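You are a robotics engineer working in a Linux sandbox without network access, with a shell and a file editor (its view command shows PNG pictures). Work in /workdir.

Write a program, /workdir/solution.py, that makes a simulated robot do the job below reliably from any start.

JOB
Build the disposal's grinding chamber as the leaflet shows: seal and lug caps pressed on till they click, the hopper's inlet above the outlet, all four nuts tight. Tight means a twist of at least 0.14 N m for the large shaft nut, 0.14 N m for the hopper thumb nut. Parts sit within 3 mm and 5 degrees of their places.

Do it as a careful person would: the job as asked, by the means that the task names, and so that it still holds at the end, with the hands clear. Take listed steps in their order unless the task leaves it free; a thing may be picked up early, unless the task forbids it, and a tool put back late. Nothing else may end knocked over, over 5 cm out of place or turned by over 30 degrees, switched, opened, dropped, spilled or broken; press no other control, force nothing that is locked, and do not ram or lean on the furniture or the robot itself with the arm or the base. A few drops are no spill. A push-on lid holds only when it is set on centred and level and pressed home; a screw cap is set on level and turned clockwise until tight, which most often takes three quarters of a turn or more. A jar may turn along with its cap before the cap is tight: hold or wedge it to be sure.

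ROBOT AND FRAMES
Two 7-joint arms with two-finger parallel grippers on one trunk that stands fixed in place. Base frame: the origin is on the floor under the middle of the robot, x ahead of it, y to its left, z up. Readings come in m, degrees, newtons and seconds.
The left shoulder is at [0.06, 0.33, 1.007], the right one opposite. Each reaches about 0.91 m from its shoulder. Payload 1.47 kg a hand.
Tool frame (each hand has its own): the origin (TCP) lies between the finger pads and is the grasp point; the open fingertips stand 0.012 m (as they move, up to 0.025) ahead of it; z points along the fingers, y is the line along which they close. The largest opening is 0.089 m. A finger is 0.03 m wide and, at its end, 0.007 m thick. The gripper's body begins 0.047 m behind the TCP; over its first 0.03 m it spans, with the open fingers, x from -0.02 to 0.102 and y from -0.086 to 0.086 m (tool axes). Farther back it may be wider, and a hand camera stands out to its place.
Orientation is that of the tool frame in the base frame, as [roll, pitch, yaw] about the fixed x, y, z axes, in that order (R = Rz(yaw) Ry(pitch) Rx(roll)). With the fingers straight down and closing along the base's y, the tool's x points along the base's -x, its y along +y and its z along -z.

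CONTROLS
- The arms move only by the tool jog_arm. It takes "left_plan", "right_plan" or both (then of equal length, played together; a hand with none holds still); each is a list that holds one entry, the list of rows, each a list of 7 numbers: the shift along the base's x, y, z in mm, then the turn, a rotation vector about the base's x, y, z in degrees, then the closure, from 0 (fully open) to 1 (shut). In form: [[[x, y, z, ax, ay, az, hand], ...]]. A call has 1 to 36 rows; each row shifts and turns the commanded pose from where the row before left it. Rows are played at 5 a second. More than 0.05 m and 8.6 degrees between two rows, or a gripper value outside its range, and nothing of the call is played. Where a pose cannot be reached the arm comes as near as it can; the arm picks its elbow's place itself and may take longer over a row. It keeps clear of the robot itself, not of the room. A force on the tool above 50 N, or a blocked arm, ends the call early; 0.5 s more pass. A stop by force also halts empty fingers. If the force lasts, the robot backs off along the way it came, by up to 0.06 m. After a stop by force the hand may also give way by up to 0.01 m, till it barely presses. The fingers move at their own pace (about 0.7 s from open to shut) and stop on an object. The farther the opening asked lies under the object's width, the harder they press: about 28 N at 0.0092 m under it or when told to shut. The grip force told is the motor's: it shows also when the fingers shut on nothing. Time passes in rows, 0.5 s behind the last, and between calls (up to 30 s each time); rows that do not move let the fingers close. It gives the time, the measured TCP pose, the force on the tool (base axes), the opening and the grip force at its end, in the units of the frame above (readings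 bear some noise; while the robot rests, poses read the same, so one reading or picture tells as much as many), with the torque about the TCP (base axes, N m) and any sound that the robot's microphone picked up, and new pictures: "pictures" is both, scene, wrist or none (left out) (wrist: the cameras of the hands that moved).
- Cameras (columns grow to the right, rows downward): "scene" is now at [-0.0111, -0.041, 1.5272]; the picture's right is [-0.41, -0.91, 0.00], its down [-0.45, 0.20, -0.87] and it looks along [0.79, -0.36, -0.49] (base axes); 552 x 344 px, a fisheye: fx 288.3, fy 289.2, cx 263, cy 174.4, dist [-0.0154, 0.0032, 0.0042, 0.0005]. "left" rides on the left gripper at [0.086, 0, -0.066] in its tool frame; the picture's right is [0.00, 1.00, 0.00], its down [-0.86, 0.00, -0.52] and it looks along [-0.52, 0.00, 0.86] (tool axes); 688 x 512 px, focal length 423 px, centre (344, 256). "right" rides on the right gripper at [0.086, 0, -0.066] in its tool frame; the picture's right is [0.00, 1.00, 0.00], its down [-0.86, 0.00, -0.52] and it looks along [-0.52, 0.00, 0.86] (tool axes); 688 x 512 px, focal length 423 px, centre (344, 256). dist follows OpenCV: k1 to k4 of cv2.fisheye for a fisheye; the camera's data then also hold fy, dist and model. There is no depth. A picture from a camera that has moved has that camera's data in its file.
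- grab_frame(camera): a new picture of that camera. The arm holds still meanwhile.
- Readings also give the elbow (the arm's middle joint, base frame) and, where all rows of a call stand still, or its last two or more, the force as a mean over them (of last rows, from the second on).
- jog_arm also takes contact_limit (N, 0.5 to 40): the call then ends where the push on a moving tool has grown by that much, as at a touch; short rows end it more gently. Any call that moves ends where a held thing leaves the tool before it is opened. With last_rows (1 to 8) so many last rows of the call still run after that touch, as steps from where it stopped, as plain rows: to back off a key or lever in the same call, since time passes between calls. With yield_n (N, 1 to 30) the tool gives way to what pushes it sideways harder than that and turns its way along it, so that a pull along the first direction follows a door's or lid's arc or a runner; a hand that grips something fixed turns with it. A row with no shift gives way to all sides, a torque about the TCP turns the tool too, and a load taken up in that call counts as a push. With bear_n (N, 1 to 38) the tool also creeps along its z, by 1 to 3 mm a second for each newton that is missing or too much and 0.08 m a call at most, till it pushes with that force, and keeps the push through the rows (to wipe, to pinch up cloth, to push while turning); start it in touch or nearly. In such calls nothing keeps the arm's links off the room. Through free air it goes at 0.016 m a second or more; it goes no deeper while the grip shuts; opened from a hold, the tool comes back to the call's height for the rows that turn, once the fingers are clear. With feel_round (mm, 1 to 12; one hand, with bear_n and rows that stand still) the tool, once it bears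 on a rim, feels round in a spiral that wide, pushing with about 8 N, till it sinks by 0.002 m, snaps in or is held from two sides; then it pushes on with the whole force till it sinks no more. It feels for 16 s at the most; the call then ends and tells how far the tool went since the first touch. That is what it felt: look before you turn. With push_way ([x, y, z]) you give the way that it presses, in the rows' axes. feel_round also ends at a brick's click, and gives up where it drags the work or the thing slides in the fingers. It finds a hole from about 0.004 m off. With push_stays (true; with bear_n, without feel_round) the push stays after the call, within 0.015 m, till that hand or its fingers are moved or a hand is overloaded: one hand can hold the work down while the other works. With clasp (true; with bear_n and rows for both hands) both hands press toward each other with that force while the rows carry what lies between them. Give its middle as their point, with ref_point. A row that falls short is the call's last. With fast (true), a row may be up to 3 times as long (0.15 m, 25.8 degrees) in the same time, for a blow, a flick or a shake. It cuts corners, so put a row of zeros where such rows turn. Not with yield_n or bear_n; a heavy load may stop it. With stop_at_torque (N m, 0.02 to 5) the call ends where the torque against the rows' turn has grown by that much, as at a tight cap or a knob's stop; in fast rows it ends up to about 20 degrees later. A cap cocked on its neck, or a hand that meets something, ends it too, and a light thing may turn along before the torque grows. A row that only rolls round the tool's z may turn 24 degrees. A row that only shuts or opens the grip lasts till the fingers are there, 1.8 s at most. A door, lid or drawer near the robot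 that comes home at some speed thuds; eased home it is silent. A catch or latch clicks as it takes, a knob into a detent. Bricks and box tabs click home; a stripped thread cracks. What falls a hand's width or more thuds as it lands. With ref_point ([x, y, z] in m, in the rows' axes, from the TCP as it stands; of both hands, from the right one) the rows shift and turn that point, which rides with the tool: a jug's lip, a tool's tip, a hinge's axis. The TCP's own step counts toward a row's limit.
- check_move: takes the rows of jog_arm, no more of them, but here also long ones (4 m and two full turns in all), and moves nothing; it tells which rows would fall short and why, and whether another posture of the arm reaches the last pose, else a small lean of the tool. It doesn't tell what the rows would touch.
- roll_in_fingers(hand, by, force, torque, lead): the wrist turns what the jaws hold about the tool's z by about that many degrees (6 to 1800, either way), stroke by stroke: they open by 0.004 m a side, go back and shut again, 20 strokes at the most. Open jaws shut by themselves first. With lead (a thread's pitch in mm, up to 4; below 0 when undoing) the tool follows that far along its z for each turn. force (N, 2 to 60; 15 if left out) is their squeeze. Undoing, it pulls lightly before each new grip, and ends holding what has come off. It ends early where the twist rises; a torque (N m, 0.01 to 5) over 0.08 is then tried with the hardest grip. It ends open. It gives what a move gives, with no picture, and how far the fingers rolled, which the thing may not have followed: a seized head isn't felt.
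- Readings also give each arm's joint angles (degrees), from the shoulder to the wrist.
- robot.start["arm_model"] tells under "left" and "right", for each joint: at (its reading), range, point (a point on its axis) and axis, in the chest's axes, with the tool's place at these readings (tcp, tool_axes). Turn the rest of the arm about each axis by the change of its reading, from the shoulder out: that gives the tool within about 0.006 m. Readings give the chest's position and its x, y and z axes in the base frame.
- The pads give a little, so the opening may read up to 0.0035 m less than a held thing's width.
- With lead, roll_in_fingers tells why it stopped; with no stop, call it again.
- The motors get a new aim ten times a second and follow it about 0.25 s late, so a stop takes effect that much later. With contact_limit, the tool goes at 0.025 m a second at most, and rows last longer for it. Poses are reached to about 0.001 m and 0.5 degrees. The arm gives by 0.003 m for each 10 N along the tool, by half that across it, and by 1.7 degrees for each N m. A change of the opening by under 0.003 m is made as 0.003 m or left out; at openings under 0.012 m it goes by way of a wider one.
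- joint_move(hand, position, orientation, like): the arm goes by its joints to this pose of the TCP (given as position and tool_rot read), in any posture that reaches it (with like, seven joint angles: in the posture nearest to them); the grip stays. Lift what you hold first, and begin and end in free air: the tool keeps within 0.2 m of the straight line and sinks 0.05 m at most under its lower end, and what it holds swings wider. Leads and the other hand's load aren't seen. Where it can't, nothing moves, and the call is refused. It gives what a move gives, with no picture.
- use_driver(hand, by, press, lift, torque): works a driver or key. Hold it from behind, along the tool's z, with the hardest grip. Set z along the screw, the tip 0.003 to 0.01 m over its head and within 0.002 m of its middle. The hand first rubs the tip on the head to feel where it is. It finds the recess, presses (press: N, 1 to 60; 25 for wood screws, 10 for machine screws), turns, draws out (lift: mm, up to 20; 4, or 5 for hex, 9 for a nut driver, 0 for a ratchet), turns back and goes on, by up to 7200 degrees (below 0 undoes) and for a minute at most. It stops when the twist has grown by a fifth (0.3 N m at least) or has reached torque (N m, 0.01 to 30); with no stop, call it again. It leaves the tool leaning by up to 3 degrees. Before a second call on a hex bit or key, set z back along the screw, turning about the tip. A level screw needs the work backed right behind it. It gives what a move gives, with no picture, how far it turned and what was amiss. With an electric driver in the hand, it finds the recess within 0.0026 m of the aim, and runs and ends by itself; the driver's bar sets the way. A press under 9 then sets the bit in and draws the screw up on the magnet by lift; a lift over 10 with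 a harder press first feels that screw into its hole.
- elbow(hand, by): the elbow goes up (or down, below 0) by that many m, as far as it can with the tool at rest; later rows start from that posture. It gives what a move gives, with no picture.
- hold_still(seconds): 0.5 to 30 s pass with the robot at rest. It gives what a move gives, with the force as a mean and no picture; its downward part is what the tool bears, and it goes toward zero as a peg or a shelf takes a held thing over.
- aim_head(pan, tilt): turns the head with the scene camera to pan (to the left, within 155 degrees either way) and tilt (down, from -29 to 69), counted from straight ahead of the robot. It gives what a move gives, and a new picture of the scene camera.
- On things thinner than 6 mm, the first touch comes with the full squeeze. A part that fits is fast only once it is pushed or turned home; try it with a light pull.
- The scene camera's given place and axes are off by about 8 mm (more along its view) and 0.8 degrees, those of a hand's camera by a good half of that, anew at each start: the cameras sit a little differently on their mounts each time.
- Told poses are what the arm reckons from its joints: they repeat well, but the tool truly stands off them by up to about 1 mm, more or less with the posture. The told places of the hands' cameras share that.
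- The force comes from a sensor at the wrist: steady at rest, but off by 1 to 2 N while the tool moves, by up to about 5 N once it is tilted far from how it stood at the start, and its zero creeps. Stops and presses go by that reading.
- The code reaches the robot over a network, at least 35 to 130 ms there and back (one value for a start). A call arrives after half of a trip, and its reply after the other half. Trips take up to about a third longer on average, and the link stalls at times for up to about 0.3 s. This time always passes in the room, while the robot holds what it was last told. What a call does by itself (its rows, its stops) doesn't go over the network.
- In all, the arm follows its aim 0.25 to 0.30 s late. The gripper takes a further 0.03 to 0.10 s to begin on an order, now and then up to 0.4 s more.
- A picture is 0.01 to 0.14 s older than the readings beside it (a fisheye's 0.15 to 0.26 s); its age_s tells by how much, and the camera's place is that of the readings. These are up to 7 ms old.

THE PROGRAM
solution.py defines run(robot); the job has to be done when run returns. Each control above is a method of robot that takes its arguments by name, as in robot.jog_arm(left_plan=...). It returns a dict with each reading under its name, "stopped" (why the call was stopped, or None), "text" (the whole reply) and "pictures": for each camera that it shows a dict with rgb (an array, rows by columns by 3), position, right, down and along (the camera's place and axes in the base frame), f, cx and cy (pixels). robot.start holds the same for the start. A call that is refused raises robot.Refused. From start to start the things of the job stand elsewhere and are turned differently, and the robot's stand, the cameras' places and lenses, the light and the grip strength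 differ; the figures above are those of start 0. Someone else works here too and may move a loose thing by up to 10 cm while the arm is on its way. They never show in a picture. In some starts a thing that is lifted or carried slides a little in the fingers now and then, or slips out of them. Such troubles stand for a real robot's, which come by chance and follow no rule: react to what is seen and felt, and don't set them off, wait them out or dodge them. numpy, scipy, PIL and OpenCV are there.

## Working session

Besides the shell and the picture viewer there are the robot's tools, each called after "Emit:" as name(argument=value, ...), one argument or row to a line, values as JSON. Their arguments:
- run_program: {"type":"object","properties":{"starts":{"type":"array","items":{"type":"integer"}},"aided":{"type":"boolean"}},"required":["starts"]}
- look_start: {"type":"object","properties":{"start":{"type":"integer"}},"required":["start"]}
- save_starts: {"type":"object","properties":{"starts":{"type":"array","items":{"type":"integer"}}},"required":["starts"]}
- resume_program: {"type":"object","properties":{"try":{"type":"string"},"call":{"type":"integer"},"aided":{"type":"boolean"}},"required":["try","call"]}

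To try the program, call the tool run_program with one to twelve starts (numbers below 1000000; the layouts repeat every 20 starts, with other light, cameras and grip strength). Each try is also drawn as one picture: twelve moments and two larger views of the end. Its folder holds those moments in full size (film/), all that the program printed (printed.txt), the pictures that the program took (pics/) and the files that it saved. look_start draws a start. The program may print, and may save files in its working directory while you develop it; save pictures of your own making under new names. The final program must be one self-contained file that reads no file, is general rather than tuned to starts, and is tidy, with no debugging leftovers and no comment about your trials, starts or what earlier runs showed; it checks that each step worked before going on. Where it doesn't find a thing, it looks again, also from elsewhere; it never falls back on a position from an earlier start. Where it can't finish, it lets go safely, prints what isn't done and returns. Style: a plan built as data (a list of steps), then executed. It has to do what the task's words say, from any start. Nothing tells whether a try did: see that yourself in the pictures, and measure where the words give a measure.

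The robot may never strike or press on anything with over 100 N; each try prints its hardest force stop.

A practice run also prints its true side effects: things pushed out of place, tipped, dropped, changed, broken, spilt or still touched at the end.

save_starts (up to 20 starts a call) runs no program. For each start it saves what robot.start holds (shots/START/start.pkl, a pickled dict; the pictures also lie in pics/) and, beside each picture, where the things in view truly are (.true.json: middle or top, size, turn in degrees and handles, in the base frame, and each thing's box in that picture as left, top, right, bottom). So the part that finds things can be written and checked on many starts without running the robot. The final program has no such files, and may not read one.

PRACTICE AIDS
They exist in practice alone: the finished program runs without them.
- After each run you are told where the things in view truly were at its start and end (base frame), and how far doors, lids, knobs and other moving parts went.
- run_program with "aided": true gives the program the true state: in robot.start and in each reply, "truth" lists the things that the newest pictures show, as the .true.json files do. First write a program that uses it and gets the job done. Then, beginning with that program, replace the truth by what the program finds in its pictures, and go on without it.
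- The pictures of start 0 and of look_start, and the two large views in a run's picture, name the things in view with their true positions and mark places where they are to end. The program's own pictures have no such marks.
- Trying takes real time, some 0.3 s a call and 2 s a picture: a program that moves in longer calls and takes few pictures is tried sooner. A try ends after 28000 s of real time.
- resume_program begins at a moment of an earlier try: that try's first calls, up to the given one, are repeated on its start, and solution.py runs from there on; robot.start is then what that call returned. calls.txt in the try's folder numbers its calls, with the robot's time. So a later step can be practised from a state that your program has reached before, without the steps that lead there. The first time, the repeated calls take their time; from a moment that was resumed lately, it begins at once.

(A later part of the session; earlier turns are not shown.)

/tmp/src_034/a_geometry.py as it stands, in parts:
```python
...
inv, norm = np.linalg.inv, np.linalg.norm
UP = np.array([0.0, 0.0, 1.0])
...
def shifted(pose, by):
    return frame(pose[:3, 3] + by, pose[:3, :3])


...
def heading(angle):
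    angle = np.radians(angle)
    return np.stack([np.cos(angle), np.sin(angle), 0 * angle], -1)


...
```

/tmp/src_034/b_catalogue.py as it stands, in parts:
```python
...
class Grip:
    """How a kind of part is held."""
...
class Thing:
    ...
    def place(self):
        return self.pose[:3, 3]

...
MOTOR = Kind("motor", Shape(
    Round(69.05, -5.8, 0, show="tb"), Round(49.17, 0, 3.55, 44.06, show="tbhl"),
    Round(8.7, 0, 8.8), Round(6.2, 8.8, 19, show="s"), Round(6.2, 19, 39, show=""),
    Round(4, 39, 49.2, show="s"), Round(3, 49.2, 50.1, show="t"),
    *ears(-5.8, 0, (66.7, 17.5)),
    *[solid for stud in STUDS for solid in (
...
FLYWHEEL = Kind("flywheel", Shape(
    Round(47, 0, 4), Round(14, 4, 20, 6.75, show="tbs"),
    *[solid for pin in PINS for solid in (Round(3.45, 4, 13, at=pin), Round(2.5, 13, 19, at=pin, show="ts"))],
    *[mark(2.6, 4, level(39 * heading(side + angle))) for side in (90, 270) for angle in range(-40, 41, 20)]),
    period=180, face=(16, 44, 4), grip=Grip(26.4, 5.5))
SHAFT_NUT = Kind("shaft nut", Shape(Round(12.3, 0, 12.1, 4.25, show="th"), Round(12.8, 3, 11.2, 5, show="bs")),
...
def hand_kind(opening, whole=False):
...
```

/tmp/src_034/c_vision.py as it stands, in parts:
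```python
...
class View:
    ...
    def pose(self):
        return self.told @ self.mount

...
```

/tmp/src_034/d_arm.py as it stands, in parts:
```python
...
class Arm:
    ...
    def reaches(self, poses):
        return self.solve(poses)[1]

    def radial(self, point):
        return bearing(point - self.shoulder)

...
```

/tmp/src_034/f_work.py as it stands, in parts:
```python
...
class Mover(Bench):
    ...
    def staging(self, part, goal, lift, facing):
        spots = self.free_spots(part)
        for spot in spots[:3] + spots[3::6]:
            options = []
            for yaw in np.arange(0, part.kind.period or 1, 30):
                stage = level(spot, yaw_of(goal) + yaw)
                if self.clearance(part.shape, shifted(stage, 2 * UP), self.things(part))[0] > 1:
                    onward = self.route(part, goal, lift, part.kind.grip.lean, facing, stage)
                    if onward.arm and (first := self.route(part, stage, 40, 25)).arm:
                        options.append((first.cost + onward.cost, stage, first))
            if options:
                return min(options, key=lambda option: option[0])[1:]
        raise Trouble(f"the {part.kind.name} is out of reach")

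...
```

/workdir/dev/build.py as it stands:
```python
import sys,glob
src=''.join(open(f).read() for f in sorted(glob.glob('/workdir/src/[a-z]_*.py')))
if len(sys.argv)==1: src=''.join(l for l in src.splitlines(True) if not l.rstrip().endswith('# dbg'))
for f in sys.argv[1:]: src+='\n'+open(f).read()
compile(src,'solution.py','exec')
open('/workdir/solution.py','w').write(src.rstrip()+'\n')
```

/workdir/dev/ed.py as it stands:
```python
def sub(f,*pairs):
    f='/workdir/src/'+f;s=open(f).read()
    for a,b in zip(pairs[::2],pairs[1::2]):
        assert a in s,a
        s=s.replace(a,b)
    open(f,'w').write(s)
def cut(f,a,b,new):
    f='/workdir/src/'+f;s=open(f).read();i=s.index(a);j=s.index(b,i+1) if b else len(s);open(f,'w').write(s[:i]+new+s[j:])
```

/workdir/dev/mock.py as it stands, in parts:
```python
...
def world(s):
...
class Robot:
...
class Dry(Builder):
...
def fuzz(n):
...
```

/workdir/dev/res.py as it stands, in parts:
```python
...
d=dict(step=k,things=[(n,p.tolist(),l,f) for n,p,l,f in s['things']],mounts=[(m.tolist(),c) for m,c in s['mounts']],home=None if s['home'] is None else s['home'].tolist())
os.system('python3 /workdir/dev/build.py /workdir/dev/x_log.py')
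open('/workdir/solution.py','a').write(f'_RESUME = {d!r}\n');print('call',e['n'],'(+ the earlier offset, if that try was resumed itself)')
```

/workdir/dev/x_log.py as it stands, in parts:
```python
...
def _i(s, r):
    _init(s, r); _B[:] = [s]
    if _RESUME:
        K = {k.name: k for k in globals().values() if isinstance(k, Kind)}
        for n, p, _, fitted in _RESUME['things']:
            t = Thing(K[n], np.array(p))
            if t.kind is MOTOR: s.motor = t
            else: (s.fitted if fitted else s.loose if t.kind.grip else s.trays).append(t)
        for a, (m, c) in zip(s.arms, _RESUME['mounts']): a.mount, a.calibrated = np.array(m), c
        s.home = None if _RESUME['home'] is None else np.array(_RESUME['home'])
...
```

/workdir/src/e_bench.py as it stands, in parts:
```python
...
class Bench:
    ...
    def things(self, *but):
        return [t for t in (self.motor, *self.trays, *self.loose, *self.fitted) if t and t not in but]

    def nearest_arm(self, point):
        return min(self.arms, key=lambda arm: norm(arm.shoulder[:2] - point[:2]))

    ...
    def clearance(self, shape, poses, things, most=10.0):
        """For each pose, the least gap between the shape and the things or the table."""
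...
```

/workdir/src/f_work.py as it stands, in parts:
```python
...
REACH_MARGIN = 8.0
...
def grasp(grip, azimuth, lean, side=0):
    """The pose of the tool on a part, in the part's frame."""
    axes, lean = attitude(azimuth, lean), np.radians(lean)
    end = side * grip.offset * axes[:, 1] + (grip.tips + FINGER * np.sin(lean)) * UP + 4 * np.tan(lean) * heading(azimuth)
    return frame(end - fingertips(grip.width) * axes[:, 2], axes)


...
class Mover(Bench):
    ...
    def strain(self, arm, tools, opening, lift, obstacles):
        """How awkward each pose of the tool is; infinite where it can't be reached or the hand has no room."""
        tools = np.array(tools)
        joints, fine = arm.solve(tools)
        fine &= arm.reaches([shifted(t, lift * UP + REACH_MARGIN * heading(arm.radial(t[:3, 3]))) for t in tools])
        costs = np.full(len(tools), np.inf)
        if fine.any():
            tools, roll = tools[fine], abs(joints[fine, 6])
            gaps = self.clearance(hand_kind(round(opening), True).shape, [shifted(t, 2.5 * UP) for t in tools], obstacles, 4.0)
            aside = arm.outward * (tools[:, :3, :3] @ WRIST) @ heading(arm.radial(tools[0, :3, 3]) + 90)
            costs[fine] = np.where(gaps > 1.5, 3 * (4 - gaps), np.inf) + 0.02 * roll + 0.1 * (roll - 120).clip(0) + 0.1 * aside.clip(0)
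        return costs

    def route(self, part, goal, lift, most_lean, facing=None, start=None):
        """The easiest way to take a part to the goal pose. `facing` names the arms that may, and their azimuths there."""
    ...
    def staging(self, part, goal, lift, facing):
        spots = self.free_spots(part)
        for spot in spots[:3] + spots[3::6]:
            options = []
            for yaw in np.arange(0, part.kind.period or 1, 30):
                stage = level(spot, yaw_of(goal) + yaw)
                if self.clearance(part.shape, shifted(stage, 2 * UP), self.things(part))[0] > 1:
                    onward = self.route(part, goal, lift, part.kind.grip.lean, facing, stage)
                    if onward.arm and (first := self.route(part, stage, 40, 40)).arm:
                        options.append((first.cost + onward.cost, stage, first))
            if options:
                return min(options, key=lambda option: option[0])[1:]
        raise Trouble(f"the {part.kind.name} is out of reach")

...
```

```bash
cd /workdir/dev; cat > t9.py <<'EOF'
import sys;a=sys.argv;sys.argv=a[:1]
from mock import *
for n in (1012,1008,3007,9):
    r=Robot(0);b=r.b=Dry(r);W=fuzz(n) if n>99 else world(n);b.motor=[t for t in W if t.kind is MOTOR][0];b.trays=W[-2:];b.loose=[t for t in W if t.kind.grip]
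    f=[t for t in W if t.kind is FLYWHEEL][0];arm=b.nearest_arm(f.place)
    P(n,f.place,norm(f.place[:2]-arm.shoulder[:2]),norm(f.place-arm.shoulder))
    for lean in range(20,66,5):
        tools=f.pose@np.array([grasp(FLYWHEEL.grip,az,lean) for az in range(0,360,15)])
        ok=arm.reaches(tools);ok2=arm.reaches([shifted(t, 40 * UP + REACH_MARGIN * heading(arm.radial(t[:3, 3]))) for t in tools])
        g=b.clearance(hand_kind(36,True).shape,[shifted(t,2.5*UP) for t in tools],b.things(),4)
        P('  ',lean,ok.sum(),ok2.sum(),g[ok].round(1),tools[0][2,3].round())
EOF
python3 t9.py
```

```text
1012 [ 879.24 -466.07  744.  ] 830.3332802797823 871.0194982548804
   20 0 0 [] 778.0
   25 0 0 [] 778.0
   30 3 3 [-0.6  1.6  2.6] 779.0
   35 5 5 [ 3.4 -0.5  1.5  2.6  1.5] 779.0
   40 5 5 [ 2.4 -0.1  1.5  3.1  1.5] 778.0
   45 6 6 [1.4 0.6 1.6 2.8 1.6 0.6] 778.0
   50 5 5 [1.4 0.8 2.6 2.2 0.8] 777.0
   55 6 6 [0.  2.4 0.  2.6 2.  0. ] 776.0
   60 7 7 [-1.3  1.3 -0.6  1.5  2.6  1.5 -0.6] 775.0
   65 7 7 [-2.2 -1.8 -1.6  1.4  2.8  1.9  0.1] 774.0
1008 [ 903.84 -496.89  744.  ] 860.0624629207673 899.4048310551464
   20 0 0 [] 778.0
   25 0 0 [] 778.0
   30 0 0 [] 779.0
   35 0 0 [] 779.0
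   40 3 2 [-0.1  1.5  3.1] 778.0
   45 4 3 [1.4 0.6 1.6 2.8] 778.0
   50 5 4 [1.4 0.8 2.2 2.6 2.2] 777.0
   55 4 5 [2.4 0.  2.6 2. ] 776.0
   60 4 4 [ 1.3 -0.6  2.6  1.5] 775.0
   65 5 5 [-1.8 -1.6  1.4  2.8  1.9] 774.0
3007 [876.05 230.95 744.  ] 822.1707185579479 863.2417392909662
   20 0 0 [] 778.0
   25 2 0 [4.  3.2] 778.0
   30 4 4 [ 4.   4.   3.4 -0.6] 779.0
   35 6 5 [ 4.   4.   4.   3.4 -0.5  1.5] 779.0
   40 6 6 [ 4.   4.   4.   2.4 -0.1  1.5] 778.0
   45 6 6 [4.  4.  4.  1.4 0.6 1.6] 778.0
   50 7 6 [4.  4.  4.  1.4 0.8 2.2 2.6] 777.0
   55 7 6 [ 4.  -1.1  0.   2.4  0.   2.   2.6] 776.0
   60 7 7 [ 3.6 -1.7 -1.3  1.3 -0.6  1.5  2.6] 775.0
   65 7 7 [ 3.2 -1.7 -1.7 -1.8 -1.6  1.4  2.8] 774.0
9 [ 829. -479.  744.] 783.1769621228653 826.1886975745917
   20 6 5 [ 4.   3.5 -0.6  2.   2.6  2. ] 778.0
   25 7 6 [ 4.   3.2 -0.7  1.8  2.6  1.8 -0.7] 778.0
   30 8 7 [ 4.   4.   3.4 -0.6  1.6  2.6  1.6 -0.6] 779.0
   35 8 8 [ 4.   4.   3.4 -0.5  1.5  2.6  1.5 -0.5] 779.0
   40 8 8 [ 4.   4.   2.4 -0.1  1.5  3.1  1.5 -0.1] 778.0
   45 7 8 [4.  4.  1.4 1.6 2.8 1.6 0.6] 778.0
   50 8 7 [4.  4.  1.4 2.2 2.6 2.2 0.8 1.4] 777.0
   55 8 8 [-1.1  0.   2.4  2.   2.6  2.   0.   2.4] 776.0
   60 9 8 [-1.7 -1.3  1.3 -0.6  1.5  2.6  1.5 -0.6  3.8] 775.0
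   65 8 8 [-1.7 -1.7 -1.8 -1.6  1.4  2.8  1.9  0.1] 774.0
```

```bash
cd /workdir/dev; export OMP_NUM_THREADS=1; python3 - <<'EOF'
from ed import *
sub('f_work.py','self.route(part, stage, 40, 40)','self.route(part, stage, 40, 25)')
sub('b_catalogue.py','grip=Grip(26.4, 5.5))','grip=Grip(26.4, 5.5, lean=40))')
EOF
python3 build.py; python3 mock.py 1008 1012 3007 9 4 | cut -c1-500;  (timeout 500 python3 mock.py $(seq 1050 1099) > /tmp/f1.txt &  timeout 500 python3 mock.py $(seq 1100 1149) > /tmp/f2.txt; wait); grep -c == /tmp/f1.txt /tmp/f2.txt; cat /tmp/f1.txt /tmp/f2.txt | awk '/^==/{printf "\n"} {printf "%s ", $0}' | grep "TROUBLE\|LOW\|CLOSE\|Traceb" | cut -c1-500
```

```text
== 1008 [ 716. -113.] -46 [  83. -329.] [ 90. 258.] DRAW [-92. -25.   0.] 8.0; seal:r0/0 spacer:r0/0 flywheel:r40/52 nut:r0/1 ~114 lug:r0/2 lug:r0/2 cap:r0/1 cap:r5/5 cap:r0/1 ring:r25/25 ring:r0/1 gasket:l0/7 TROUBLE fitting a hopper the hopper is out of reach
17 s elbow -382

== 1012 [ 711. -109.] 72 [  65. -297.] [ 90. 262.] DRAW [-84. -33.   0.] 8.0; seal:r0/0 spacer:r0/0 flywheel:r30/38 nut:r0/1 ~114 lug:r0/2 lug:r0/2 cap:r0/1 cap:r0/1 ring:r20/20 ring:r0/1 gasket:l0/8 TROUBLE fitting a hopper the hopper is out of reach
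14 s elbow -372

== 3007 [548. 411.] 61 [ 211. -201.] [-125.  234.] seal:l0/0 spacer:l0/0 flywheel:l30/34 nut:l0/1 ~114 lug:l0/1 lug:l0/1 cap:l0/1 cap:l10/10 cap:l0/1 ring:l0/1 gasket:l0/6 hopper:l0/8 nut:l0/8 ~68 nut:l5/5 nut:l0/1 ~68 nut:l5/5 nut:l0/5 ~72 8 s elbow -197

== 9 [ 732. -107.] -85 [ -10. -320.] [  4. 264.] DRAW [-113.  -19.    0.] 8.0; seal:r0/0 spacer:r0/0 flywheel:r20/23 nut:r0/1 ~114 lug:r0/3 lug:r0/2 cap:r0/1 cap:r0/1 ring:r0/3 gasket:l0/7 hopper:l15/21 nut:r0/3 ~72 nut:r0/5 ~68 nut:r0/2 ~68 RETURN [113.4  19.3   0. ] -85.0;    lean left 59 16 8.0; 9 s elbow -358

== 4 [674. -76.] 103 [  54. -289.] [ 74. 274.] DRAW [-43. -14.   0.] 8.0; seal:r0/0 spacer:r0/0 flywheel:r15/19 nut:r0/1 ~114 lug:r0/3 lug:r0/3 cap:r0/1 cap:r0/1 ring:r10/12 gasket:l0/7 hopper:l15/21    UNREACHABLE left [ 630.08  -88.34 1045.57] [37. 52.  0. 30. -1. 89.  4.];    UNREACHABLE left [ 630.08  -88.34 1045.57] [37. 52.  0. 30. -1. 89.  4.]; hopper:l10/20 nut:r0/8 ~24 nut:r0/5 ~72 nut:r0/2 ~68 RETURN [42.9 13.6  0. ] 103.0;    lean right 61 16 1.0; 16 s elbow -339
/tmp/f1.txt:44
/tmp/f2.txt:43
== 1063 [714. -99.] 173 [  78. -295.] [ 90. 260.] DRAW [-93. -49.   0.] 8.0; seal:r0/0 spacer:r0/0 flywheel:r35/44 nut:r0/1 ~114 lug:r0/2 lug:r0/2 cap:r0/0 cap:r0/0 ring:r25/25 ring:r0/1 gasket:l0/8 TROUBLE fitting a hopper the hopper is out of reach 18 s elbow -370  
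== 1067 [ 734. -149.] -89 [  23. -300.] [ 55. 282.] DRAW [-110.   -1.    0.] 8.0; seal:r0/0 spacer:r0/0 flywheel:r25/32 nut:r0/1 ~114 lug:r0/3 lug:r0/3 cap:r0/1 cap:r0/1 ring:r20/20 ring:r0/2 gasket:l0/8 TROUBLE fitting a hopper the hopper is out of reach 17 s elbow -373  
== 1071 [ 724. -110.] -16 [  78. -286.] [ 71. 271.] DRAW [-80.   4.   0.] 8.0; seal:r0/0 spacer:r0/0 flywheel:r40/60 nut:r0/1 ~114 lug:r0/1 lug:r0/1 cap:r0/0 cap:r0/0 TROUBLE fitting a grind ring the grind ring is out of reach 7 s elbow -359  
== 1120 [688. -53.] 102 [  42. -268.] [ 33. 291.] DRAW [-68. -16.   0.] 8.0; seal:r0/0 spacer:r0/0 flywheel:r15/19 nut:r0/1 ~114 lug:r0/3 lug:r0/3 cap:r0/1 cap:r0/1 ring:r10/12 gasket:l0/6 hopper:l25/45    LOW SWING left 17 [ 751.67  214.44 1066.29] [0.61286978351371, -0.060206005505770446, 1.0662923150248589]; nut:r0/8 ~28 nut:r0/4 ~72 nut:r0/8 ~72 RETURN [68.1 16.4  0. ] 101.8;    lean left 59 16 9.0; 7 s elbow -324  
== 1126 [708. -49.] 88 [  43. -292.] [ 49. 274.] DRAW [-90. -44.   0.] 8.0; seal:r0/0    CLOSE GLIDE right -3 [ 642.16 -246.29  959.62] [ 642.16 -246.29  809.88]; spacer:r0/0 flywheel:r20/25 nut:r0/1 ~114 lug:r0/3 lug:r0/3 cap:r0/1 cap:r0/1 ring:r15/17 gasket:l0/7 hopper:l15/23 hopper:l10/19 nut:r0/8 ~44 nut:r0/2 ~68 nut:r0/5 ~72 RETURN [89.9 43.9  0. ] 88.1;    lean right 59 8 4.0; 20 s elbow -339  
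== 1133 [740. -11.] 166 [  26. -274.] [ 76. 262.] DRAW [-169.  -15.    0.] 8.0; seal:r0/0 spacer:r0/0 flywheel:r25/33 nut:r0/1 ~114 lug:r0/2 lug:r0/2 cap:r0/0 cap:r0/0 ring:r20/20 ring:r0/1 gasket:l0/6 TROUBLE fitting a hopper the hopper is out of reach 15 s elbow -320  
```

```bash
cd /workdir/dev; export OMP_NUM_THREADS=1; python3 mock.py $(seq 0 15) 17 18 19 > /tmp/before.txt & sleep 5; python3 - <<'EOF'
from ed import *
sub('f_work.py','''            gaps = self.clearance(hand_kind(round(opening), True).shape, [shifted(t, 2.5 * UP) for t in tools], obstacles, 4.0)
''','''            gaps = np.min([self.clearance(hand_kind(round(opening), True).shape, [shifted(t, height * UP) for t in tools], obstacles, 4.0)
                           for height in np.arange(2.5, 3 + 2 * lift, 25)], 0)
''','''"""How awkward each pose of the tool is; infinite where it can't be reached or the hand has no room."""''',
'''"""How awkward each pose of the tool is; infinite where it can't be reached or the hand has no room on its way down."""''')
EOF
python3 mock.py 1126 $(seq 0 15) 17 18 19 > /tmp/after.txt; wait; head -2 /tmp/after.txt; f(){ awk '/^==/{printf "\n"} {printf "%s ", $0}' $1 | sed 's/[0-9]* s elbow/elbow/'; }; diff <(f /tmp/before.txt) <(f /tmp/after.txt) | cut -c1-420; grep -o "[0-9]* s elbow" /tmp/after.txt | tr '\n' ' '
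```

```text
== 1126 [708. -49.] 88 [  43. -292.] [ 49. 274.] DRAW [-90. -44.   0.] 8.0; seal:r0/0 spacer:r0/0 flywheel:r20/25 nut:r0/1 ~114 lug:r0/3 lug:r0/3 cap:r0/1 cap:r0/1 ring:r15/17 gasket:l0/7 hopper:l15/23 hopper:l10/19 nut:r0/8 ~44 nut:r0/2 ~68 nut:r0/5 ~72 RETURN [89.9 43.9  0. ] 88.1;    lean right 59 8 4.0; 22 s elbow -339
1a2
> == 1126 [708. -49.] 88 [  43. -292.] [ 49. 274.] DRAW [-90. -44.   0.] 8.0; seal:r0/0 spacer:r0/0 flywheel:r20/25 nut:r0/1 ~114 lug:r0/3 lug:r0/3 cap:r0/1 cap:r0/1 ring:r15/17 gasket:l0/7 hopper:l15/23 hopper:l10/19 nut:r0/8 ~44 nut:r0/2 ~68 nut:r0/5 ~72 RETURN [89.9 43.9  0. ] 88.1;    lean right 59 8 4.0; elbow -339  
22 s elbow 12 s elbow 10 s elbow 11 s elbow 10 s elbow 16 s elbow 8 s elbow 6 s elbow 8 s elbow 9 s elbow 11 s elbow 11 s elbow 12 s elbow 10 s elbow 11 s elbow 12 s elbow 10 s elbow 17 s elbow 11 s elbow 11 s elbow 
```

```bash
cd /workdir/dev; python3 - <<'EOF'
s=open('x_log.py').read()
s=s.replace("    if _RESUME:\n        K =","    if _RESUME:\n        s.main = s.arms[1]\n        K =")
open('x_log.py','w').write(s)
EOF
rm -rf /tmp/src_038; cp -r ../src /tmp/src_038; python3 build.py x_log.py; head -c 1500 ../runs/035_start60/calls.txt
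```

```text
1 3.4 s joint_move
2 7.3 s joint_move
3 8.4 s hold_still
4 8.5 s grab_frame
5 13.9 s joint_move
6 15.0 s hold_still
7 15.1 s grab_frame
8 17.2 s joint_move
9 18.3 s hold_still
10 18.4 s grab_frame
11 20.4 s joint_move
12 21.5 s hold_still
13 21.6 s grab_frame
14 24.9 s joint_move
15 26.0 s hold_still
16 26.1 s grab_frame
17 28.4 s joint_move
18 29.6 s hold_still
19 29.7 s grab_frame
20 32.2 s joint_move
21 33.3 s hold_still
22 33.4 s grab_frame
23 35.3 s joint_move
24 36.4 s hold_still
25 36.6 s grab_frame
26 41.7 s joint_move
27 42.9 s hold_still
28 43.0 s grab_frame
29 44.9 s joint_move
30 46.0 s hold_still
31 46.2 s grab_frame
32 52.6 s joint_move
33 53.9 s jog_arm
34 55.0 s hold_still
35 55.1 s grab_frame
36 67.9 s jog_arm
37 70.0 s joint_move
38 72.0 s joint_move
39 73.2 s hold_still
40 73.3 s grab_frame
41 75.1 s joint_move
42 76.2 s hold_still
43 76.3 s grab_frame
44 78.0 s joint_move
45 79.1 s hold_still
46 79.2 s grab_frame
47 81.6 s joint_move
48 83.1 s jog_arm
49 84.2 s hold_still
50 84.3 s grab_frame
51 85.8 s jog_arm
52 87.6 s joint_move
53 89.1 s jog_arm
54 90.2 s hold_still
55 90.4 s grab_frame
56 91.9 s jog_arm
57 95.1 s joint_move
58 96.6 s jog_arm
59 97.7 s hold_still
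60 97.9 s grab_frame
61 99.4 s jog_arm
62 101.4 s joint_move
63 103.0 s jog_arm
64 104.2 s hold_still
65 104.3 s grab_frame
66 106.0 s jog_arm
67 108.3 s joint_move
68 109.4 s jog_arm
69 110.5 s hold_still
70 110.6 s grab_frame
71 111.5 s jog_arm
72 113.4 s joint_move
73 114.9 s jog_arm
74 116.
```

Emit:
run_program(
  starts=[112,113,114,115,116,117,118,119,109,104,106,101],
)

```text
start 112: the program ran to its end; ended at 1511 s after 706 calls; force stops 0; side effects: none; picture: runs/038_start112/film.png
truly, at the start (base frame, m): compact disposal motor middle [0.687, -0.078, 0.825], turned -12.0 degrees; shaft spacer middle [0.599, -0.323, 0.749], turned -91.0 degrees; flywheel middle [0.815, -0.42, 0.754], turned -91.0 degrees; swivel lug middle [0.659, -0.272, 0.748], turned -91.0 degrees; swivel lug middle [0.657, -0.328, 0.748], turned -91.0 degrees; grind ring middle [0.814, -0.298, 0.762], turned -91.0 degrees; body gasket middle [0.65, 0.243, 0.756], turned -85.0 degrees; hopper middle [0.807, 0.203, 0.796], turned -85.0 degrees; shaft seal middle [0.601, -0.267, 0.748], turned -91.0 degrees; large shaft nut middle [0.598, -0.379, 0.75], turned -91.0 degrees; lug cap middle [0.656, -0.38, 0.749], turned -91.0 degrees; lug cap middle [0.655, -0.436, 0.749], turned -91.0 degrees; hopper thumb nut middle [0.597, -0.435, 0.75], turned -91.0 degrees; hopper thumb nut middle [0.715, -0.326, 0.75], turned -91.0 degrees; hopper thumb nut middle [0.714, -0.382, 0.75], turned -91.0 degrees; flywheel tray middle [0.717, -0.354, 0.745], turned -91.0 degrees
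truly, at the end (base frame, m): compact disposal motor middle [0.687, -0.08, 0.825], turned -10.0 degrees; flywheel middle [0.686, -0.081, 0.89], turned -12.0 degrees; swivel lug middle [0.66, -0.076, 0.889], turned -11.0 degrees; swivel lug middle [0.72, -0.088, 0.889], turned -12.0 degrees; grind ring middle [0.687, -0.081, 0.879], turned -27.0 degrees; hopper middle [0.688, -0.072, 0.922], turned -10.0 degrees; large shaft nut middle [0.687, -0.081, 0.907], turned 12.0 degrees; lug cap middle [0.656, -0.075, 0.899], turned -71.0 degrees; lug cap middle [0.717, -0.087, 0.899], turned -71.0 degrees; hopper thumb nut middle [0.757, -0.14, 0.88], turned -82.0 degrees; hopper thumb nut middle [0.703, 0.01, 0.88], turned 24.0 degrees; hopper thumb nut middle [0.6, -0.112, 0.88], turned 146.0 degrees
While fitting a shaft seal: stopped in row 4 (right hand): the held thing left the tool; the commanded pose is now the measured one.
The grinding chamber is built.

start 113: the program ran to its end; ended at 1410 s after 670 calls; force stops 0; side effects: none; picture: runs/038_start113/film.png
truly, at the start (base frame, m): compact disposal motor middle [0.7, -0.02, 0.825], turned 17.0 degrees; shaft spacer middle [0.602, -0.267, 0.749], turned -88.0 degrees; flywheel middle [0.822, -0.353, 0.754], turned -88.0 degrees; swivel lug middle [0.658, -0.213, 0.748], turned -88.0 degrees; swivel lug middle [0.66, -0.269, 0.748], turned -88.0 degrees; grind ring middle [0.815, -0.231, 0.762], turned -88.0 degrees; body gasket middle [0.651, 0.294, 0.756], turned -86.0 degrees; hopper middle [0.806, 0.251, 0.796], turned -86.0 degrees; shaft seal middle [0.6, -0.211, 0.748], turned -88.0 degrees; large shaft nut middle [0.603, -0.323, 0.75], turned -88.0 degrees; lug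 cap middle [0.661, -0.322, 0.749], turned -88.0 degrees; lug cap middle [0.663, -0.378, 0.749], turned -88.0 degrees; hopper thumb nut middle [0.605, -0.379, 0.75], turned -88.0 degrees; hopper thumb nut middle [0.718, -0.264, 0.75], turned -88.0 degrees; hopper thumb nut middle [0.719, -0.32, 0.75], turned -88.0 degrees; hopper tray middle [0.743, 0.265, 0.746], turned -86.0 degrees
truly, at the end (base frame, m): compact disposal motor middle [0.696, -0.023, 0.825], turned 20.0 degrees; flywheel middle [0.696, -0.025, 0.89], turned -160.0 degrees; swivel lug middle [0.67, -0.034, 0.889], turned 19.0 degrees; swivel lug middle [0.728, -0.013, 0.889], turned 19.0 degrees; grind ring middle [0.696, -0.025, 0.879], turned 6.0 degrees; hopper middle [0.694, -0.016, 0.922], turned 19.0 degrees; large shaft nut middle [0.696, -0.025, 0.907], turned 15.0 degrees; lug cap middle [0.667, -0.035, 0.899], turned -53.0 degrees; lug cap middle [0.725, -0.014, 0.899], turned -39.0 degrees; hopper thumb nut middle [0.787, -0.041, 0.88], turned -48.0 degrees; hopper thumb nut middle [0.665, 0.062, 0.88], turned 76.0 degrees; hopper thumb nut middle [0.637, -0.095, 0.88], turned -178.0 degrees
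While fitting a thumb nut: the thumb nut is no longer where it was.
The grinding chamber is built.

start 114: the program ran to its end; ended at 1435 s after 688 calls; force stops 0; side effects: none; picture: runs/038_start114/film.png
truly, at the start (base frame, m): compact disposal motor middle [0.716, -0.028, 0.825], turned -167.0 degrees; shaft spacer middle [0.541, -0.272, 0.749], turned -89.0 degrees; flywheel middle [0.761, -0.359, 0.754], turned -89.0 degrees; swivel lug middle [0.597, -0.218, 0.748], turned -89.0 degrees; swivel lug middle [0.599, -0.274, 0.748], turned -89.0 degrees; grind ring middle [0.754, -0.237, 0.762], turned -89.0 degrees; body gasket middle [0.614, 0.278, 0.756], turned -80.0 degrees; hopper middle [0.773, 0.251, 0.796], turned -80.0 degrees; shaft seal middle [0.539, -0.216, 0.748], turned -89.0 degrees; large shaft nut middle [0.542, -0.328, 0.75], turned -89.0 degrees; lug cap middle [0.6, -0.327, 0.749], turned -89.0 degrees; lug cap middle [0.601, -0.383, 0.749], turned -89.0 degrees; hopper thumb nut middle [0.543, -0.384, 0.75], turned -89.0 degrees; hopper thumb nut middle [0.657, -0.269, 0.75], turned -89.0 degrees; hopper thumb nut middle [0.658, -0.325, 0.75], turned -89.0 degrees
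truly, at the end (base frame, m): compact disposal motor middle [0.714, -0.024, 0.825], turned -169.0 degrees; flywheel middle [0.714, -0.023, 0.89], turned 12.0 degrees; swivel lug middle [0.681, -0.03, 0.889], turned -169.0 degrees; grind ring middle [0.714, -0.023, 0.879], turned -61.0 degrees; hopper middle [0.717, -0.032, 0.922], turned -169.0 degrees; large shaft nut middle [0.714, -0.023, 0.907], turned 3.0 degrees; lug cap middle [0.684, -0.029, 0.899], turned -47.0 degrees
While fitting a swivel lug: the fingers don't get round the swivel lug.
While fitting a swivel lug: the swivel lug is out of reach.
The grinding chamber is built.

start 115: the program ran to its end; ended at 1350 s after 641 calls; force stops 0; side effects: none; picture: runs/038_start115/film.png
truly, at the start (base frame, m): compact disposal motor middle [0.677, -0.061, 0.825], turned 8.0 degrees; shaft spacer middle [0.549, -0.304, 0.749], turned -93.0 degrees; flywheel middle [0.746, -0.415, 0.754], turned 19.0 degrees; swivel lug middle [0.609, -0.255, 0.748], turned -93.0 degrees; swivel lug middle [0.607, -0.311, 0.748], turned -93.0 degrees; grind ring middle [0.764, -0.284, 0.762], turned -93.0 degrees; body gasket middle [0.595, 0.24, 0.756], turned -90.0 degrees; hopper middle [0.748, 0.187, 0.796], turned -90.0 degrees; shaft seal middle [0.551, -0.249, 0.748], turned -93.0 degrees; large shaft nut middle [0.546, -0.36, 0.75], turned -93.0 degrees; lug cap middle [0.604, -0.363, 0.749], turned -93.0 degrees; lug cap middle [0.602, -0.419, 0.749], turned -93.0 degrees; hopper thumb nut middle [0.544, -0.416, 0.75], turned -93.0 degrees; hopper thumb nut middle [0.665, -0.31, 0.75], turned -93.0 degrees; hopper thumb nut middle [0.662, -0.366, 0.75], turned -93.0 degrees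; flywheel tray middle [0.666, -0.338, 0.745], turned -93.0 degrees
truly, at the end (base frame, m): compact disposal motor middle [0.676, -0.058, 0.825], turned 11.0 degrees; flywheel middle [0.676, -0.059, 0.89], turned 13.0 degrees; swivel lug middle [0.65, -0.065, 0.889], turned 14.0 degrees; grind ring middle [0.676, -0.059, 0.879], turned -67.0 degrees; hopper middle [0.675, -0.05, 0.922], turned 11.0 degrees; large shaft nut middle [0.677, -0.059, 0.907], turned 2.0 degrees; lug cap middle [0.646, -0.066, 0.899], turned -48.0 degrees; hopper thumb nut middle [0.659, 0.031, 0.88], turned 47.0 degrees
The grinding chamber is built.

start 116: the program ran to its end; ended at 1359 s after 676 calls; force stops 0; side effects: none; picture: runs/038_start116/film.png
truly, at the start (base frame, m): compact disposal motor middle [0.433, -0.011, 0.825], turned 75.0 degrees; shaft spacer middle [0.302, -0.305, 0.749], turned -88.0 degrees; flywheel middle [0.523, -0.388, 0.754], turned -88.0 degrees; swivel lug middle [0.358, -0.25, 0.748], turned -88.0 degrees; swivel lug middle [0.36, -0.306, 0.748], turned -88.0 degrees; grind ring middle [0.514, -0.266, 0.762], turned -88.0 degrees; body gasket middle [0.365, 0.305, 0.756], turned -93.0 degrees; hopper middle [0.514, 0.244, 0.796], turned -93.0 degrees; shaft seal middle [0.3, -0.249, 0.748], turned -88.0 degrees; large shaft nut middle [0.304, -0.361, 0.75], turned -88.0 degrees; lug cap middle [0.362, -0.358, 0.749], turned -88.0 degrees; lug cap middle [0.364, -0.414, 0.749], turned -88.0 degrees; hopper thumb nut middle [0.418, -0.3, 0.75], turned -88.0 degrees; hopper thumb nut middle [0.42, -0.356, 0.75], turned -88.0 degrees; flywheel tray middle [0.421, -0.328, 0.745], turned -88.0 degrees; grinding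 chamber leaflet middle [0.741, -0.277, 0.873], turned -90.0 degrees
truly, at the end (base frame, m): compact disposal motor middle [0.433, -0.011, 0.825], turned 75.0 degrees; flywheel middle [0.435, -0.011, 0.89], turned -105.0 degrees; swivel lug middle [0.444, 0.022, 0.889], turned 75.0 degrees; grind ring middle [0.435, -0.011, 0.879], turned -42.0 degrees; hopper middle [0.426, -0.01, 0.922], turned 75.0 degrees; large shaft nut middle [0.435, -0.011, 0.907], turned 29.0 degrees; lug cap middle [0.442, 0.019, 0.899], turned 4.0 degrees; hopper thumb nut middle [0.499, 0.054, 0.88], turned 12.0 degrees; hopper thumb nut middle [0.346, 0.012, 0.88], turned 97.0 degrees; hopper thumb nut middle [0.459, -0.1, 0.88], turned -142.0 degrees; flywheel tray middle [0.421, -0.328, 0.745], turned -88.0 degrees; hopper tray middle [0.453, 0.265, 0.746], turned -93.0 degrees
While fitting a lug cap: it does not click.
The grinding chamber is built.

start 117: the program ran to its end; ended at 1596 s after 806 calls; force stops 0; side effects: none; picture: runs/038_start117/film.png
truly, at the start (base frame, m): compact disposal motor middle [0.683, -0.035, 0.825], turned 86.0 degrees; shaft spacer middle [0.61, -0.313, 0.749], turned -88.0 degrees; flywheel middle [0.832, -0.395, 0.754], turned -88.0 degrees; swivel lug middle [0.665, -0.258, 0.748], turned -88.0 degrees; swivel lug middle [0.668, -0.314, 0.748], turned -88.0 degrees; grind ring middle [0.822, -0.273, 0.762], turned -88.0 degrees; body gasket middle [0.684, 0.271, 0.756], turned -91.0 degrees; hopper middle [0.836, 0.215, 0.796], turned -91.0 degrees; shaft seal middle [0.607, -0.257, 0.748], turned -88.0 degrees; large shaft nut middle [0.612, -0.369, 0.75], turned -88.0 degrees; lug cap middle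 [0.67, -0.366, 0.749], turned -88.0 degrees; lug cap middle [0.673, -0.422, 0.749], turned -88.0 degrees; hopper thumb nut middle [0.615, -0.425, 0.75], turned -88.0 degrees; hopper thumb nut middle [0.726, -0.308, 0.75], turned -88.0 degrees; hopper thumb nut middle [0.728, -0.364, 0.75], turned -88.0 degrees; hopper tray middle [0.773, 0.234, 0.746], turned -91.0 degrees
truly, at the end (base frame, m): compact disposal motor middle [0.611, -0.081, 0.825], turned 85.0 degrees; flywheel middle [0.612, -0.081, 0.89], turned -95.0 degrees; swivel lug middle [0.61, -0.108, 0.889], turned 85.0 degrees; swivel lug middle [0.615, -0.047, 0.889], turned 84.0 degrees; grind ring middle [0.612, -0.081, 0.879], turned -93.0 degrees; hopper middle [0.604, -0.081, 0.922], turned 85.0 degrees; large shaft nut middle [0.612, -0.081, 0.907], turned 19.0 degrees; lug cap middle [0.615, -0.051, 0.899], turned 29.0 degrees
While fitting a shaft nut: stopped in row 5 (right hand): the held thing left the tool; the commanded pose is now the measured one.
While fitting a lug cap: it does not click.
While fitting a thumb nut: stopped in row 5 (right hand): the held thing left the tool; the commanded pose is now the measured one.
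While fitting a thumb nut: the thumb nut is no longer where it was.
While fitting a thumb nut: the thumb nut has slid in the fingers.
While fitting a thumb nut: the thumb nut is no longer where it was.
While fitting a thumb nut: the thumb nut is no longer where it was.
While fitting a thumb nut: the thumb nut is no longer where it was.
While fitting a thumb nut: the thumb nut is no longer where it was.
While fitting a thumb nut: the thumb nut is no longer where it was.
Stopped while fitting a thumb nut: it went wrong too often.

start 118: the program ran to its end; ended at 1478 s after 725 calls; force stops 0; side effects: none; picture: runs/038_start118/film.png
truly, at the start (base frame, m): compact disposal motor middle [0.661, -0.132, 0.825], turned -90.0 degrees; shaft spacer middle [0.563, -0.371, 0.749], turned -89.0 degrees; flywheel middle [0.782, -0.46, 0.754], turned -89.0 degrees; swivel lug middle [0.62, -0.318, 0.748], turned -89.0 degrees; swivel lug middle [0.621, -0.374, 0.748], turned -89.0 degrees; grind ring middle [0.776, -0.338, 0.762], turned -89.0 degrees; body gasket middle [0.602, 0.174, 0.756], turned -85.0 degrees; hopper middle [0.759, 0.134, 0.796], turned -85.0 degrees; shaft seal middle [0.562, -0.315, 0.748], turned -89.0 degrees; large shaft nut middle [0.564, -0.427, 0.75], turned -89.0 degrees; lug cap middle [0.622, -0.426, 0.749], turned -89.0 degrees; lug cap middle [0.623, -0.482, 0.749], turned -89.0 degrees; hopper thumb nut middle [0.565, -0.483, 0.75], turned -89.0 degrees; hopper thumb nut middle [0.679, -0.369, 0.75], turned -89.0 degrees; hopper thumb nut middle [0.68, -0.425, 0.75], turned -89.0 degrees; hopper tray middle [0.695, 0.147, 0.746], turned -85.0 degrees
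truly, at the end (base frame, m): compact disposal motor middle [0.661, -0.13, 0.825], turned -90.0 degrees; flywheel middle [0.66, -0.13, 0.89], turned -89.0 degrees; swivel lug middle [0.659, -0.102, 0.889], turned -89.0 degrees; swivel lug middle [0.66, -0.164, 0.889], turned -89.0 degrees; grind ring middle [0.66, -0.13, 0.879], turned -31.0 degrees; hopper middle [0.669, -0.13, 0.922], turned -90.0 degrees; large shaft nut middle [0.66, -0.13, 0.907], turned 14.0 degrees; lug cap middle [0.659, -0.099, 0.899], turned 47.0 degrees; lug cap middle [0.66, -0.161, 0.899], turned 29.0 degrees; hopper thumb nut middle [0.614, -0.21, 0.88], turned -173.0 degrees; hopper thumb nut middle [0.613, -0.051, 0.88], turned 69.0 degrees
While fitting a flywheel: the fingers don't get round the flywheel.
While fitting a lug cap: the lug cap is no longer where it was.
While fitting a thumb nut: the thumb nut has slid in the fingers.
The grinding chamber is built.

start 119: the program ran to its end; ended at 942 s after 477 calls; force stops 0; side effects: none; picture: runs/038_start119/film.png
truly, at the start (base frame, m): compact disposal motor middle [0.633, -0.129, 0.825], turned -77.0 degrees; shaft spacer middle [0.502, -0.388, 0.749], turned -92.0 degrees; flywheel middle [0.716, -0.488, 0.754], turned -92.0 degrees; swivel lug middle [0.562, -0.338, 0.748], turned -92.0 degrees; swivel lug middle [0.56, -0.394, 0.748], turned -92.0 degrees; grind ring middle [0.717, -0.366, 0.762], turned -92.0 degrees; body gasket middle [0.559, 0.187, 0.756], turned -83.0 degrees; hopper middle [0.717, 0.154, 0.796], turned -83.0 degrees; shaft seal middle [0.504, -0.332, 0.748], turned -92.0 degrees; large shaft nut middle [0.5, -0.444, 0.75], turned -92.0 degrees; lug cap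 middle [0.558, -0.446, 0.749], turned -92.0 degrees; lug cap middle [0.555, -0.502, 0.749], turned -92.0 degrees; hopper thumb nut middle [0.497, -0.5, 0.75], turned -92.0 degrees; hopper thumb nut middle [0.618, -0.392, 0.75], turned -92.0 degrees; hopper thumb nut middle [0.616, -0.448, 0.75], turned -92.0 degrees
truly, at the end (base frame, m): compact disposal motor middle [0.621, -0.129, 0.825], turned -77.0 degrees; flywheel middle [0.62, -0.129, 0.89], turned -77.0 degrees; grind ring middle [0.717, -0.366, 0.762], turned -92.0 degrees; body gasket middle [0.559, 0.187, 0.756], turned -83.0 degrees; hopper middle [0.717, 0.154, 0.796], turned -83.0 degrees; large shaft nut middle [0.62, -0.129, 0.907], turned 8.0 degrees; hopper thumb nut middle [0.497, -0.5, 0.75], turned -92.0 degrees
While fitting a lug cap: the lug cap is no longer where it was.
While fitting a lug cap: the lug cap is no longer where it was.
While fitting a lug cap: the lug cap has slid in the fingers.
While fitting a lug cap: the lug cap is no longer where it was.
While fitting a lug cap: the lug cap is no longer where it was.
While fitting a lug cap: the lug cap is no longer where it was.
While fitting a lug cap: the lug cap is no longer where it was.
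While fitting a lug cap: the lug cap is no longer where it was.
Stopped while fitting a lug cap: it went wrong too often.

start 109: the program ran to its end; ended at 1375 s after 707 calls; force stops 0; side effects: none; picture: runs/038_start109/film.png
truly, at the start (base frame, m): compact disposal motor middle [0.733, -0.108, 0.825], turned -85.0 degrees; shaft spacer middle [0.601, -0.413, 0.749], turned -83.0 degrees; flywheel middle [0.828, -0.479, 0.754], turned -83.0 degrees; swivel lug middle [0.653, -0.354, 0.748], turned -83.0 degrees; swivel lug middle [0.659, -0.41, 0.748], turned -83.0 degrees; grind ring middle [0.811, -0.359, 0.762], turned -83.0 degrees; body gasket middle [0.645, 0.191, 0.756], turned -89.0 degrees; hopper middle [0.799, 0.142, 0.796], turned -89.0 degrees; shaft seal middle [0.595, -0.357, 0.748], turned -83.0 degrees; large shaft nut middle [0.608, -0.468, 0.75], turned -83.0 degrees; lug cap middle [0.665, -0.462, 0.749], turned -83.0 degrees; lug cap middle [0.672, -0.518, 0.749], turned -83.0 degrees; hopper thumb nut middle [0.614, -0.524, 0.75], turned -83.0 degrees; hopper thumb nut middle [0.717, -0.4, 0.75], turned -83.0 degrees; hopper thumb nut middle [0.723, -0.455, 0.75], turned -83.0 degrees; hopper tray middle [0.736, 0.158, 0.746], turned -89.0 degrees
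truly, at the end (base frame, m): compact disposal motor middle [0.731, -0.108, 0.825], turned -85.0 degrees; flywheel middle [0.73, -0.107, 0.89], turned -86.0 degrees; swivel lug middle [0.728, -0.08, 0.889], turned -87.0 degrees; swivel lug middle [0.733, -0.142, 0.889], turned -89.0 degrees; grind ring middle [0.73, -0.108, 0.879], turned -65.0 degrees; hopper middle [0.739, -0.107, 0.922], turned -85.0 degrees; large shaft nut middle [0.73, -0.108, 0.907], turned 17.0 degrees; lug cap middle [0.727, -0.077, 0.899], turned 43.0 degrees; lug cap middle [0.732, -0.138, 0.899], turned 39.0 degrees
The grinding chamber is built.

start 104: the program ran to its end; ended at 1570 s after 727 calls; force stops 0; side effects: none; picture: runs/038_start104/film.png
truly, at the start (base frame, m): compact disposal motor middle [0.673, -0.076, 0.825], turned 103.0 degrees; shaft spacer middle [0.617, -0.321, 0.749], turned -97.0 degrees; flywheel middle [0.823, -0.438, 0.754], turned -97.0 degrees; swivel lug middle [0.681, -0.276, 0.748], turned -97.0 degrees; swivel lug middle [0.674, -0.331, 0.748], turned -97.0 degrees; grind ring middle [0.833, -0.316, 0.762], turned -97.0 degrees; body gasket middle [0.66, 0.238, 0.756], turned -93.0 degrees; hopper middle [0.81, 0.176, 0.796], turned -93.0 degrees; shaft seal middle [0.623, -0.266, 0.748], turned -97.0 degrees; large shaft nut middle [0.61, -0.377, 0.75], turned -97.0 degrees; lug cap middle [0.668, -0.384, 0.749], turned -97.0 degrees; lug cap middle [0.661, -0.439, 0.749], turned -97.0 degrees; hopper thumb nut middle [0.604, -0.432, 0.75], turned -97.0 degrees; hopper thumb nut middle [0.732, -0.335, 0.75], turned -97.0 degrees; hopper thumb nut middle [0.726, -0.39, 0.75], turned -97.0 degrees
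truly, at the end (base frame, m): compact disposal motor middle [0.674, -0.075, 0.825], turned 101.0 degrees; flywheel middle [0.675, -0.076, 0.89], turned -79.0 degrees; swivel lug middle [0.681, -0.103, 0.889], turned 100.0 degrees; swivel lug middle [0.669, -0.041, 0.889], turned 100.0 degrees; grind ring middle [0.675, -0.075, 0.879], turned -100.0 degrees; hopper middle [0.667, -0.077, 0.922], turned 101.0 degrees; large shaft nut middle [0.675, -0.075, 0.907], turned 7.0 degrees; lug cap middle [0.681, -0.106, 0.899], turned -148.0 degrees; lug cap middle [0.669, -0.045, 0.899], turned -145.0 degrees
While fitting a thumb nut: the thumb nut is no longer where it was.
The grinding chamber is built.

start 106: the program ran to its end; ended at 1312 s after 609 calls; force stops 0; side effects: none; picture: runs/038_start106/film.png
truly, at the start (base frame, m): compact disposal motor middle [0.519, -0.472, 0.825], turned -54.0 degrees; shaft spacer middle [0.277, -0.572, 0.749], turned -134.0 degrees; flywheel middle [0.371, -0.79, 0.754], turned -134.0 degrees; swivel lug middle [0.356, -0.574, 0.748], turned -134.0 degrees; swivel lug middle [0.317, -0.615, 0.748], turned -134.0 degrees; grind ring middle [0.453, -0.699, 0.762], turned -134.0 degrees; body gasket middle [0.713, -0.236, 0.756], turned -127.0 degrees; hopper middle [0.804, -0.37, 0.796], turned -127.0 degrees; shaft seal middle [0.316, -0.532, 0.748], turned -134.0 degrees; large shaft nut middle [0.239, -0.613, 0.75], turned -134.0 degrees; lug cap middle [0.28, -0.653, 0.749], turned -134.0 degrees; lug cap middle [0.242, -0.693, 0.749], turned -134.0 degrees; hopper thumb nut middle [0.361, -0.653, 0.75], turned -134.0 degrees; hopper thumb nut middle [0.322, -0.693, 0.75], turned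 -134.0 degrees; flywheel tray middle [0.343, -0.674, 0.745], turned -134.0 degrees
truly, at the end (base frame, m): compact disposal motor middle [0.519, -0.472, 0.825], turned -54.0 degrees; body gasket middle [0.518, -0.472, 0.865], turned -135.0 degrees; hopper middle [0.526, -0.468, 0.922], turned -54.0 degrees
While fitting a lug cap: it does not click.
The grinding chamber is built.

start 101: the program ran to its end; ended at 1362 s after 677 calls; force stops 0; side effects: none; picture: runs/038_start101/film.png
truly, at the start (base frame, m): compact disposal motor middle [0.447, -0.023, 0.825], turned -93.0 degrees; shaft spacer middle [0.288, -0.281, 0.749], turned -90.0 degrees; flywheel middle [0.506, -0.374, 0.754], turned -90.0 degrees; swivel lug middle [0.347, -0.229, 0.748], turned -90.0 degrees; swivel lug middle [0.346, -0.285, 0.748], turned -90.0 degrees; grind ring middle [0.503, -0.252, 0.762], turned -90.0 degrees; body gasket middle [0.375, 0.305, 0.756], turned -92.0 degrees; hopper middle [0.525, 0.247, 0.796], turned -92.0 degrees; shaft seal middle [0.289, -0.225, 0.748], turned -90.0 degrees; large shaft nut middle [0.288, -0.337, 0.75], turned -90.0 degrees; lug cap middle [0.346, -0.338, 0.749], turned -90.0 degrees; lug cap middle [0.346, -0.394, 0.749], turned -90.0 degrees; hopper thumb nut middle [0.288, -0.393, 0.75], turned -90.0 degrees; hopper thumb nut middle [0.404, -0.282, 0.75], turned -90.0 degrees; hopper thumb nut middle [0.404, -0.338, 0.75], turned -90.0 degrees; flywheel tray middle [0.406, -0.31, 0.745], turned -90.0 degrees
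truly, at the end (base frame, m): compact disposal motor middle [0.446, -0.023, 0.825], turned -94.0 degrees; flywheel middle [0.445, -0.023, 0.89], turned -93.0 degrees; swivel lug middle [0.446, 0.005, 0.889], turned -95.0 degrees; grind ring middle [0.445, -0.023, 0.879], turned -49.0 degrees; hopper middle [0.454, -0.024, 0.922], turned -94.0 degrees; large shaft nut middle [0.445, -0.023, 0.907], turned 19.0 degrees; lug cap middle [0.447, 0.008, 0.899], turned -29.0 degrees; hopper thumb nut middle [0.394, -0.1, 0.88], turned -166.0 degrees; hopper thumb nut middle [0.537, -0.029, 0.88], turned -93.0 degrees; hopper thumb nut middle [0.404, 0.059, 0.88], turned 35.0 degrees; flywheel tray middle [0.406, -0.31, 0.745], turned -90.0 degrees; hopper tray middle [0.463, 0.267, 0.746], turned -92.0 degrees
While fitting a shaft nut: the shaft nut is no longer where it was.
While fitting a thumb nut: the thumb nut has slid in the fingers.
The grinding chamber is built.
```

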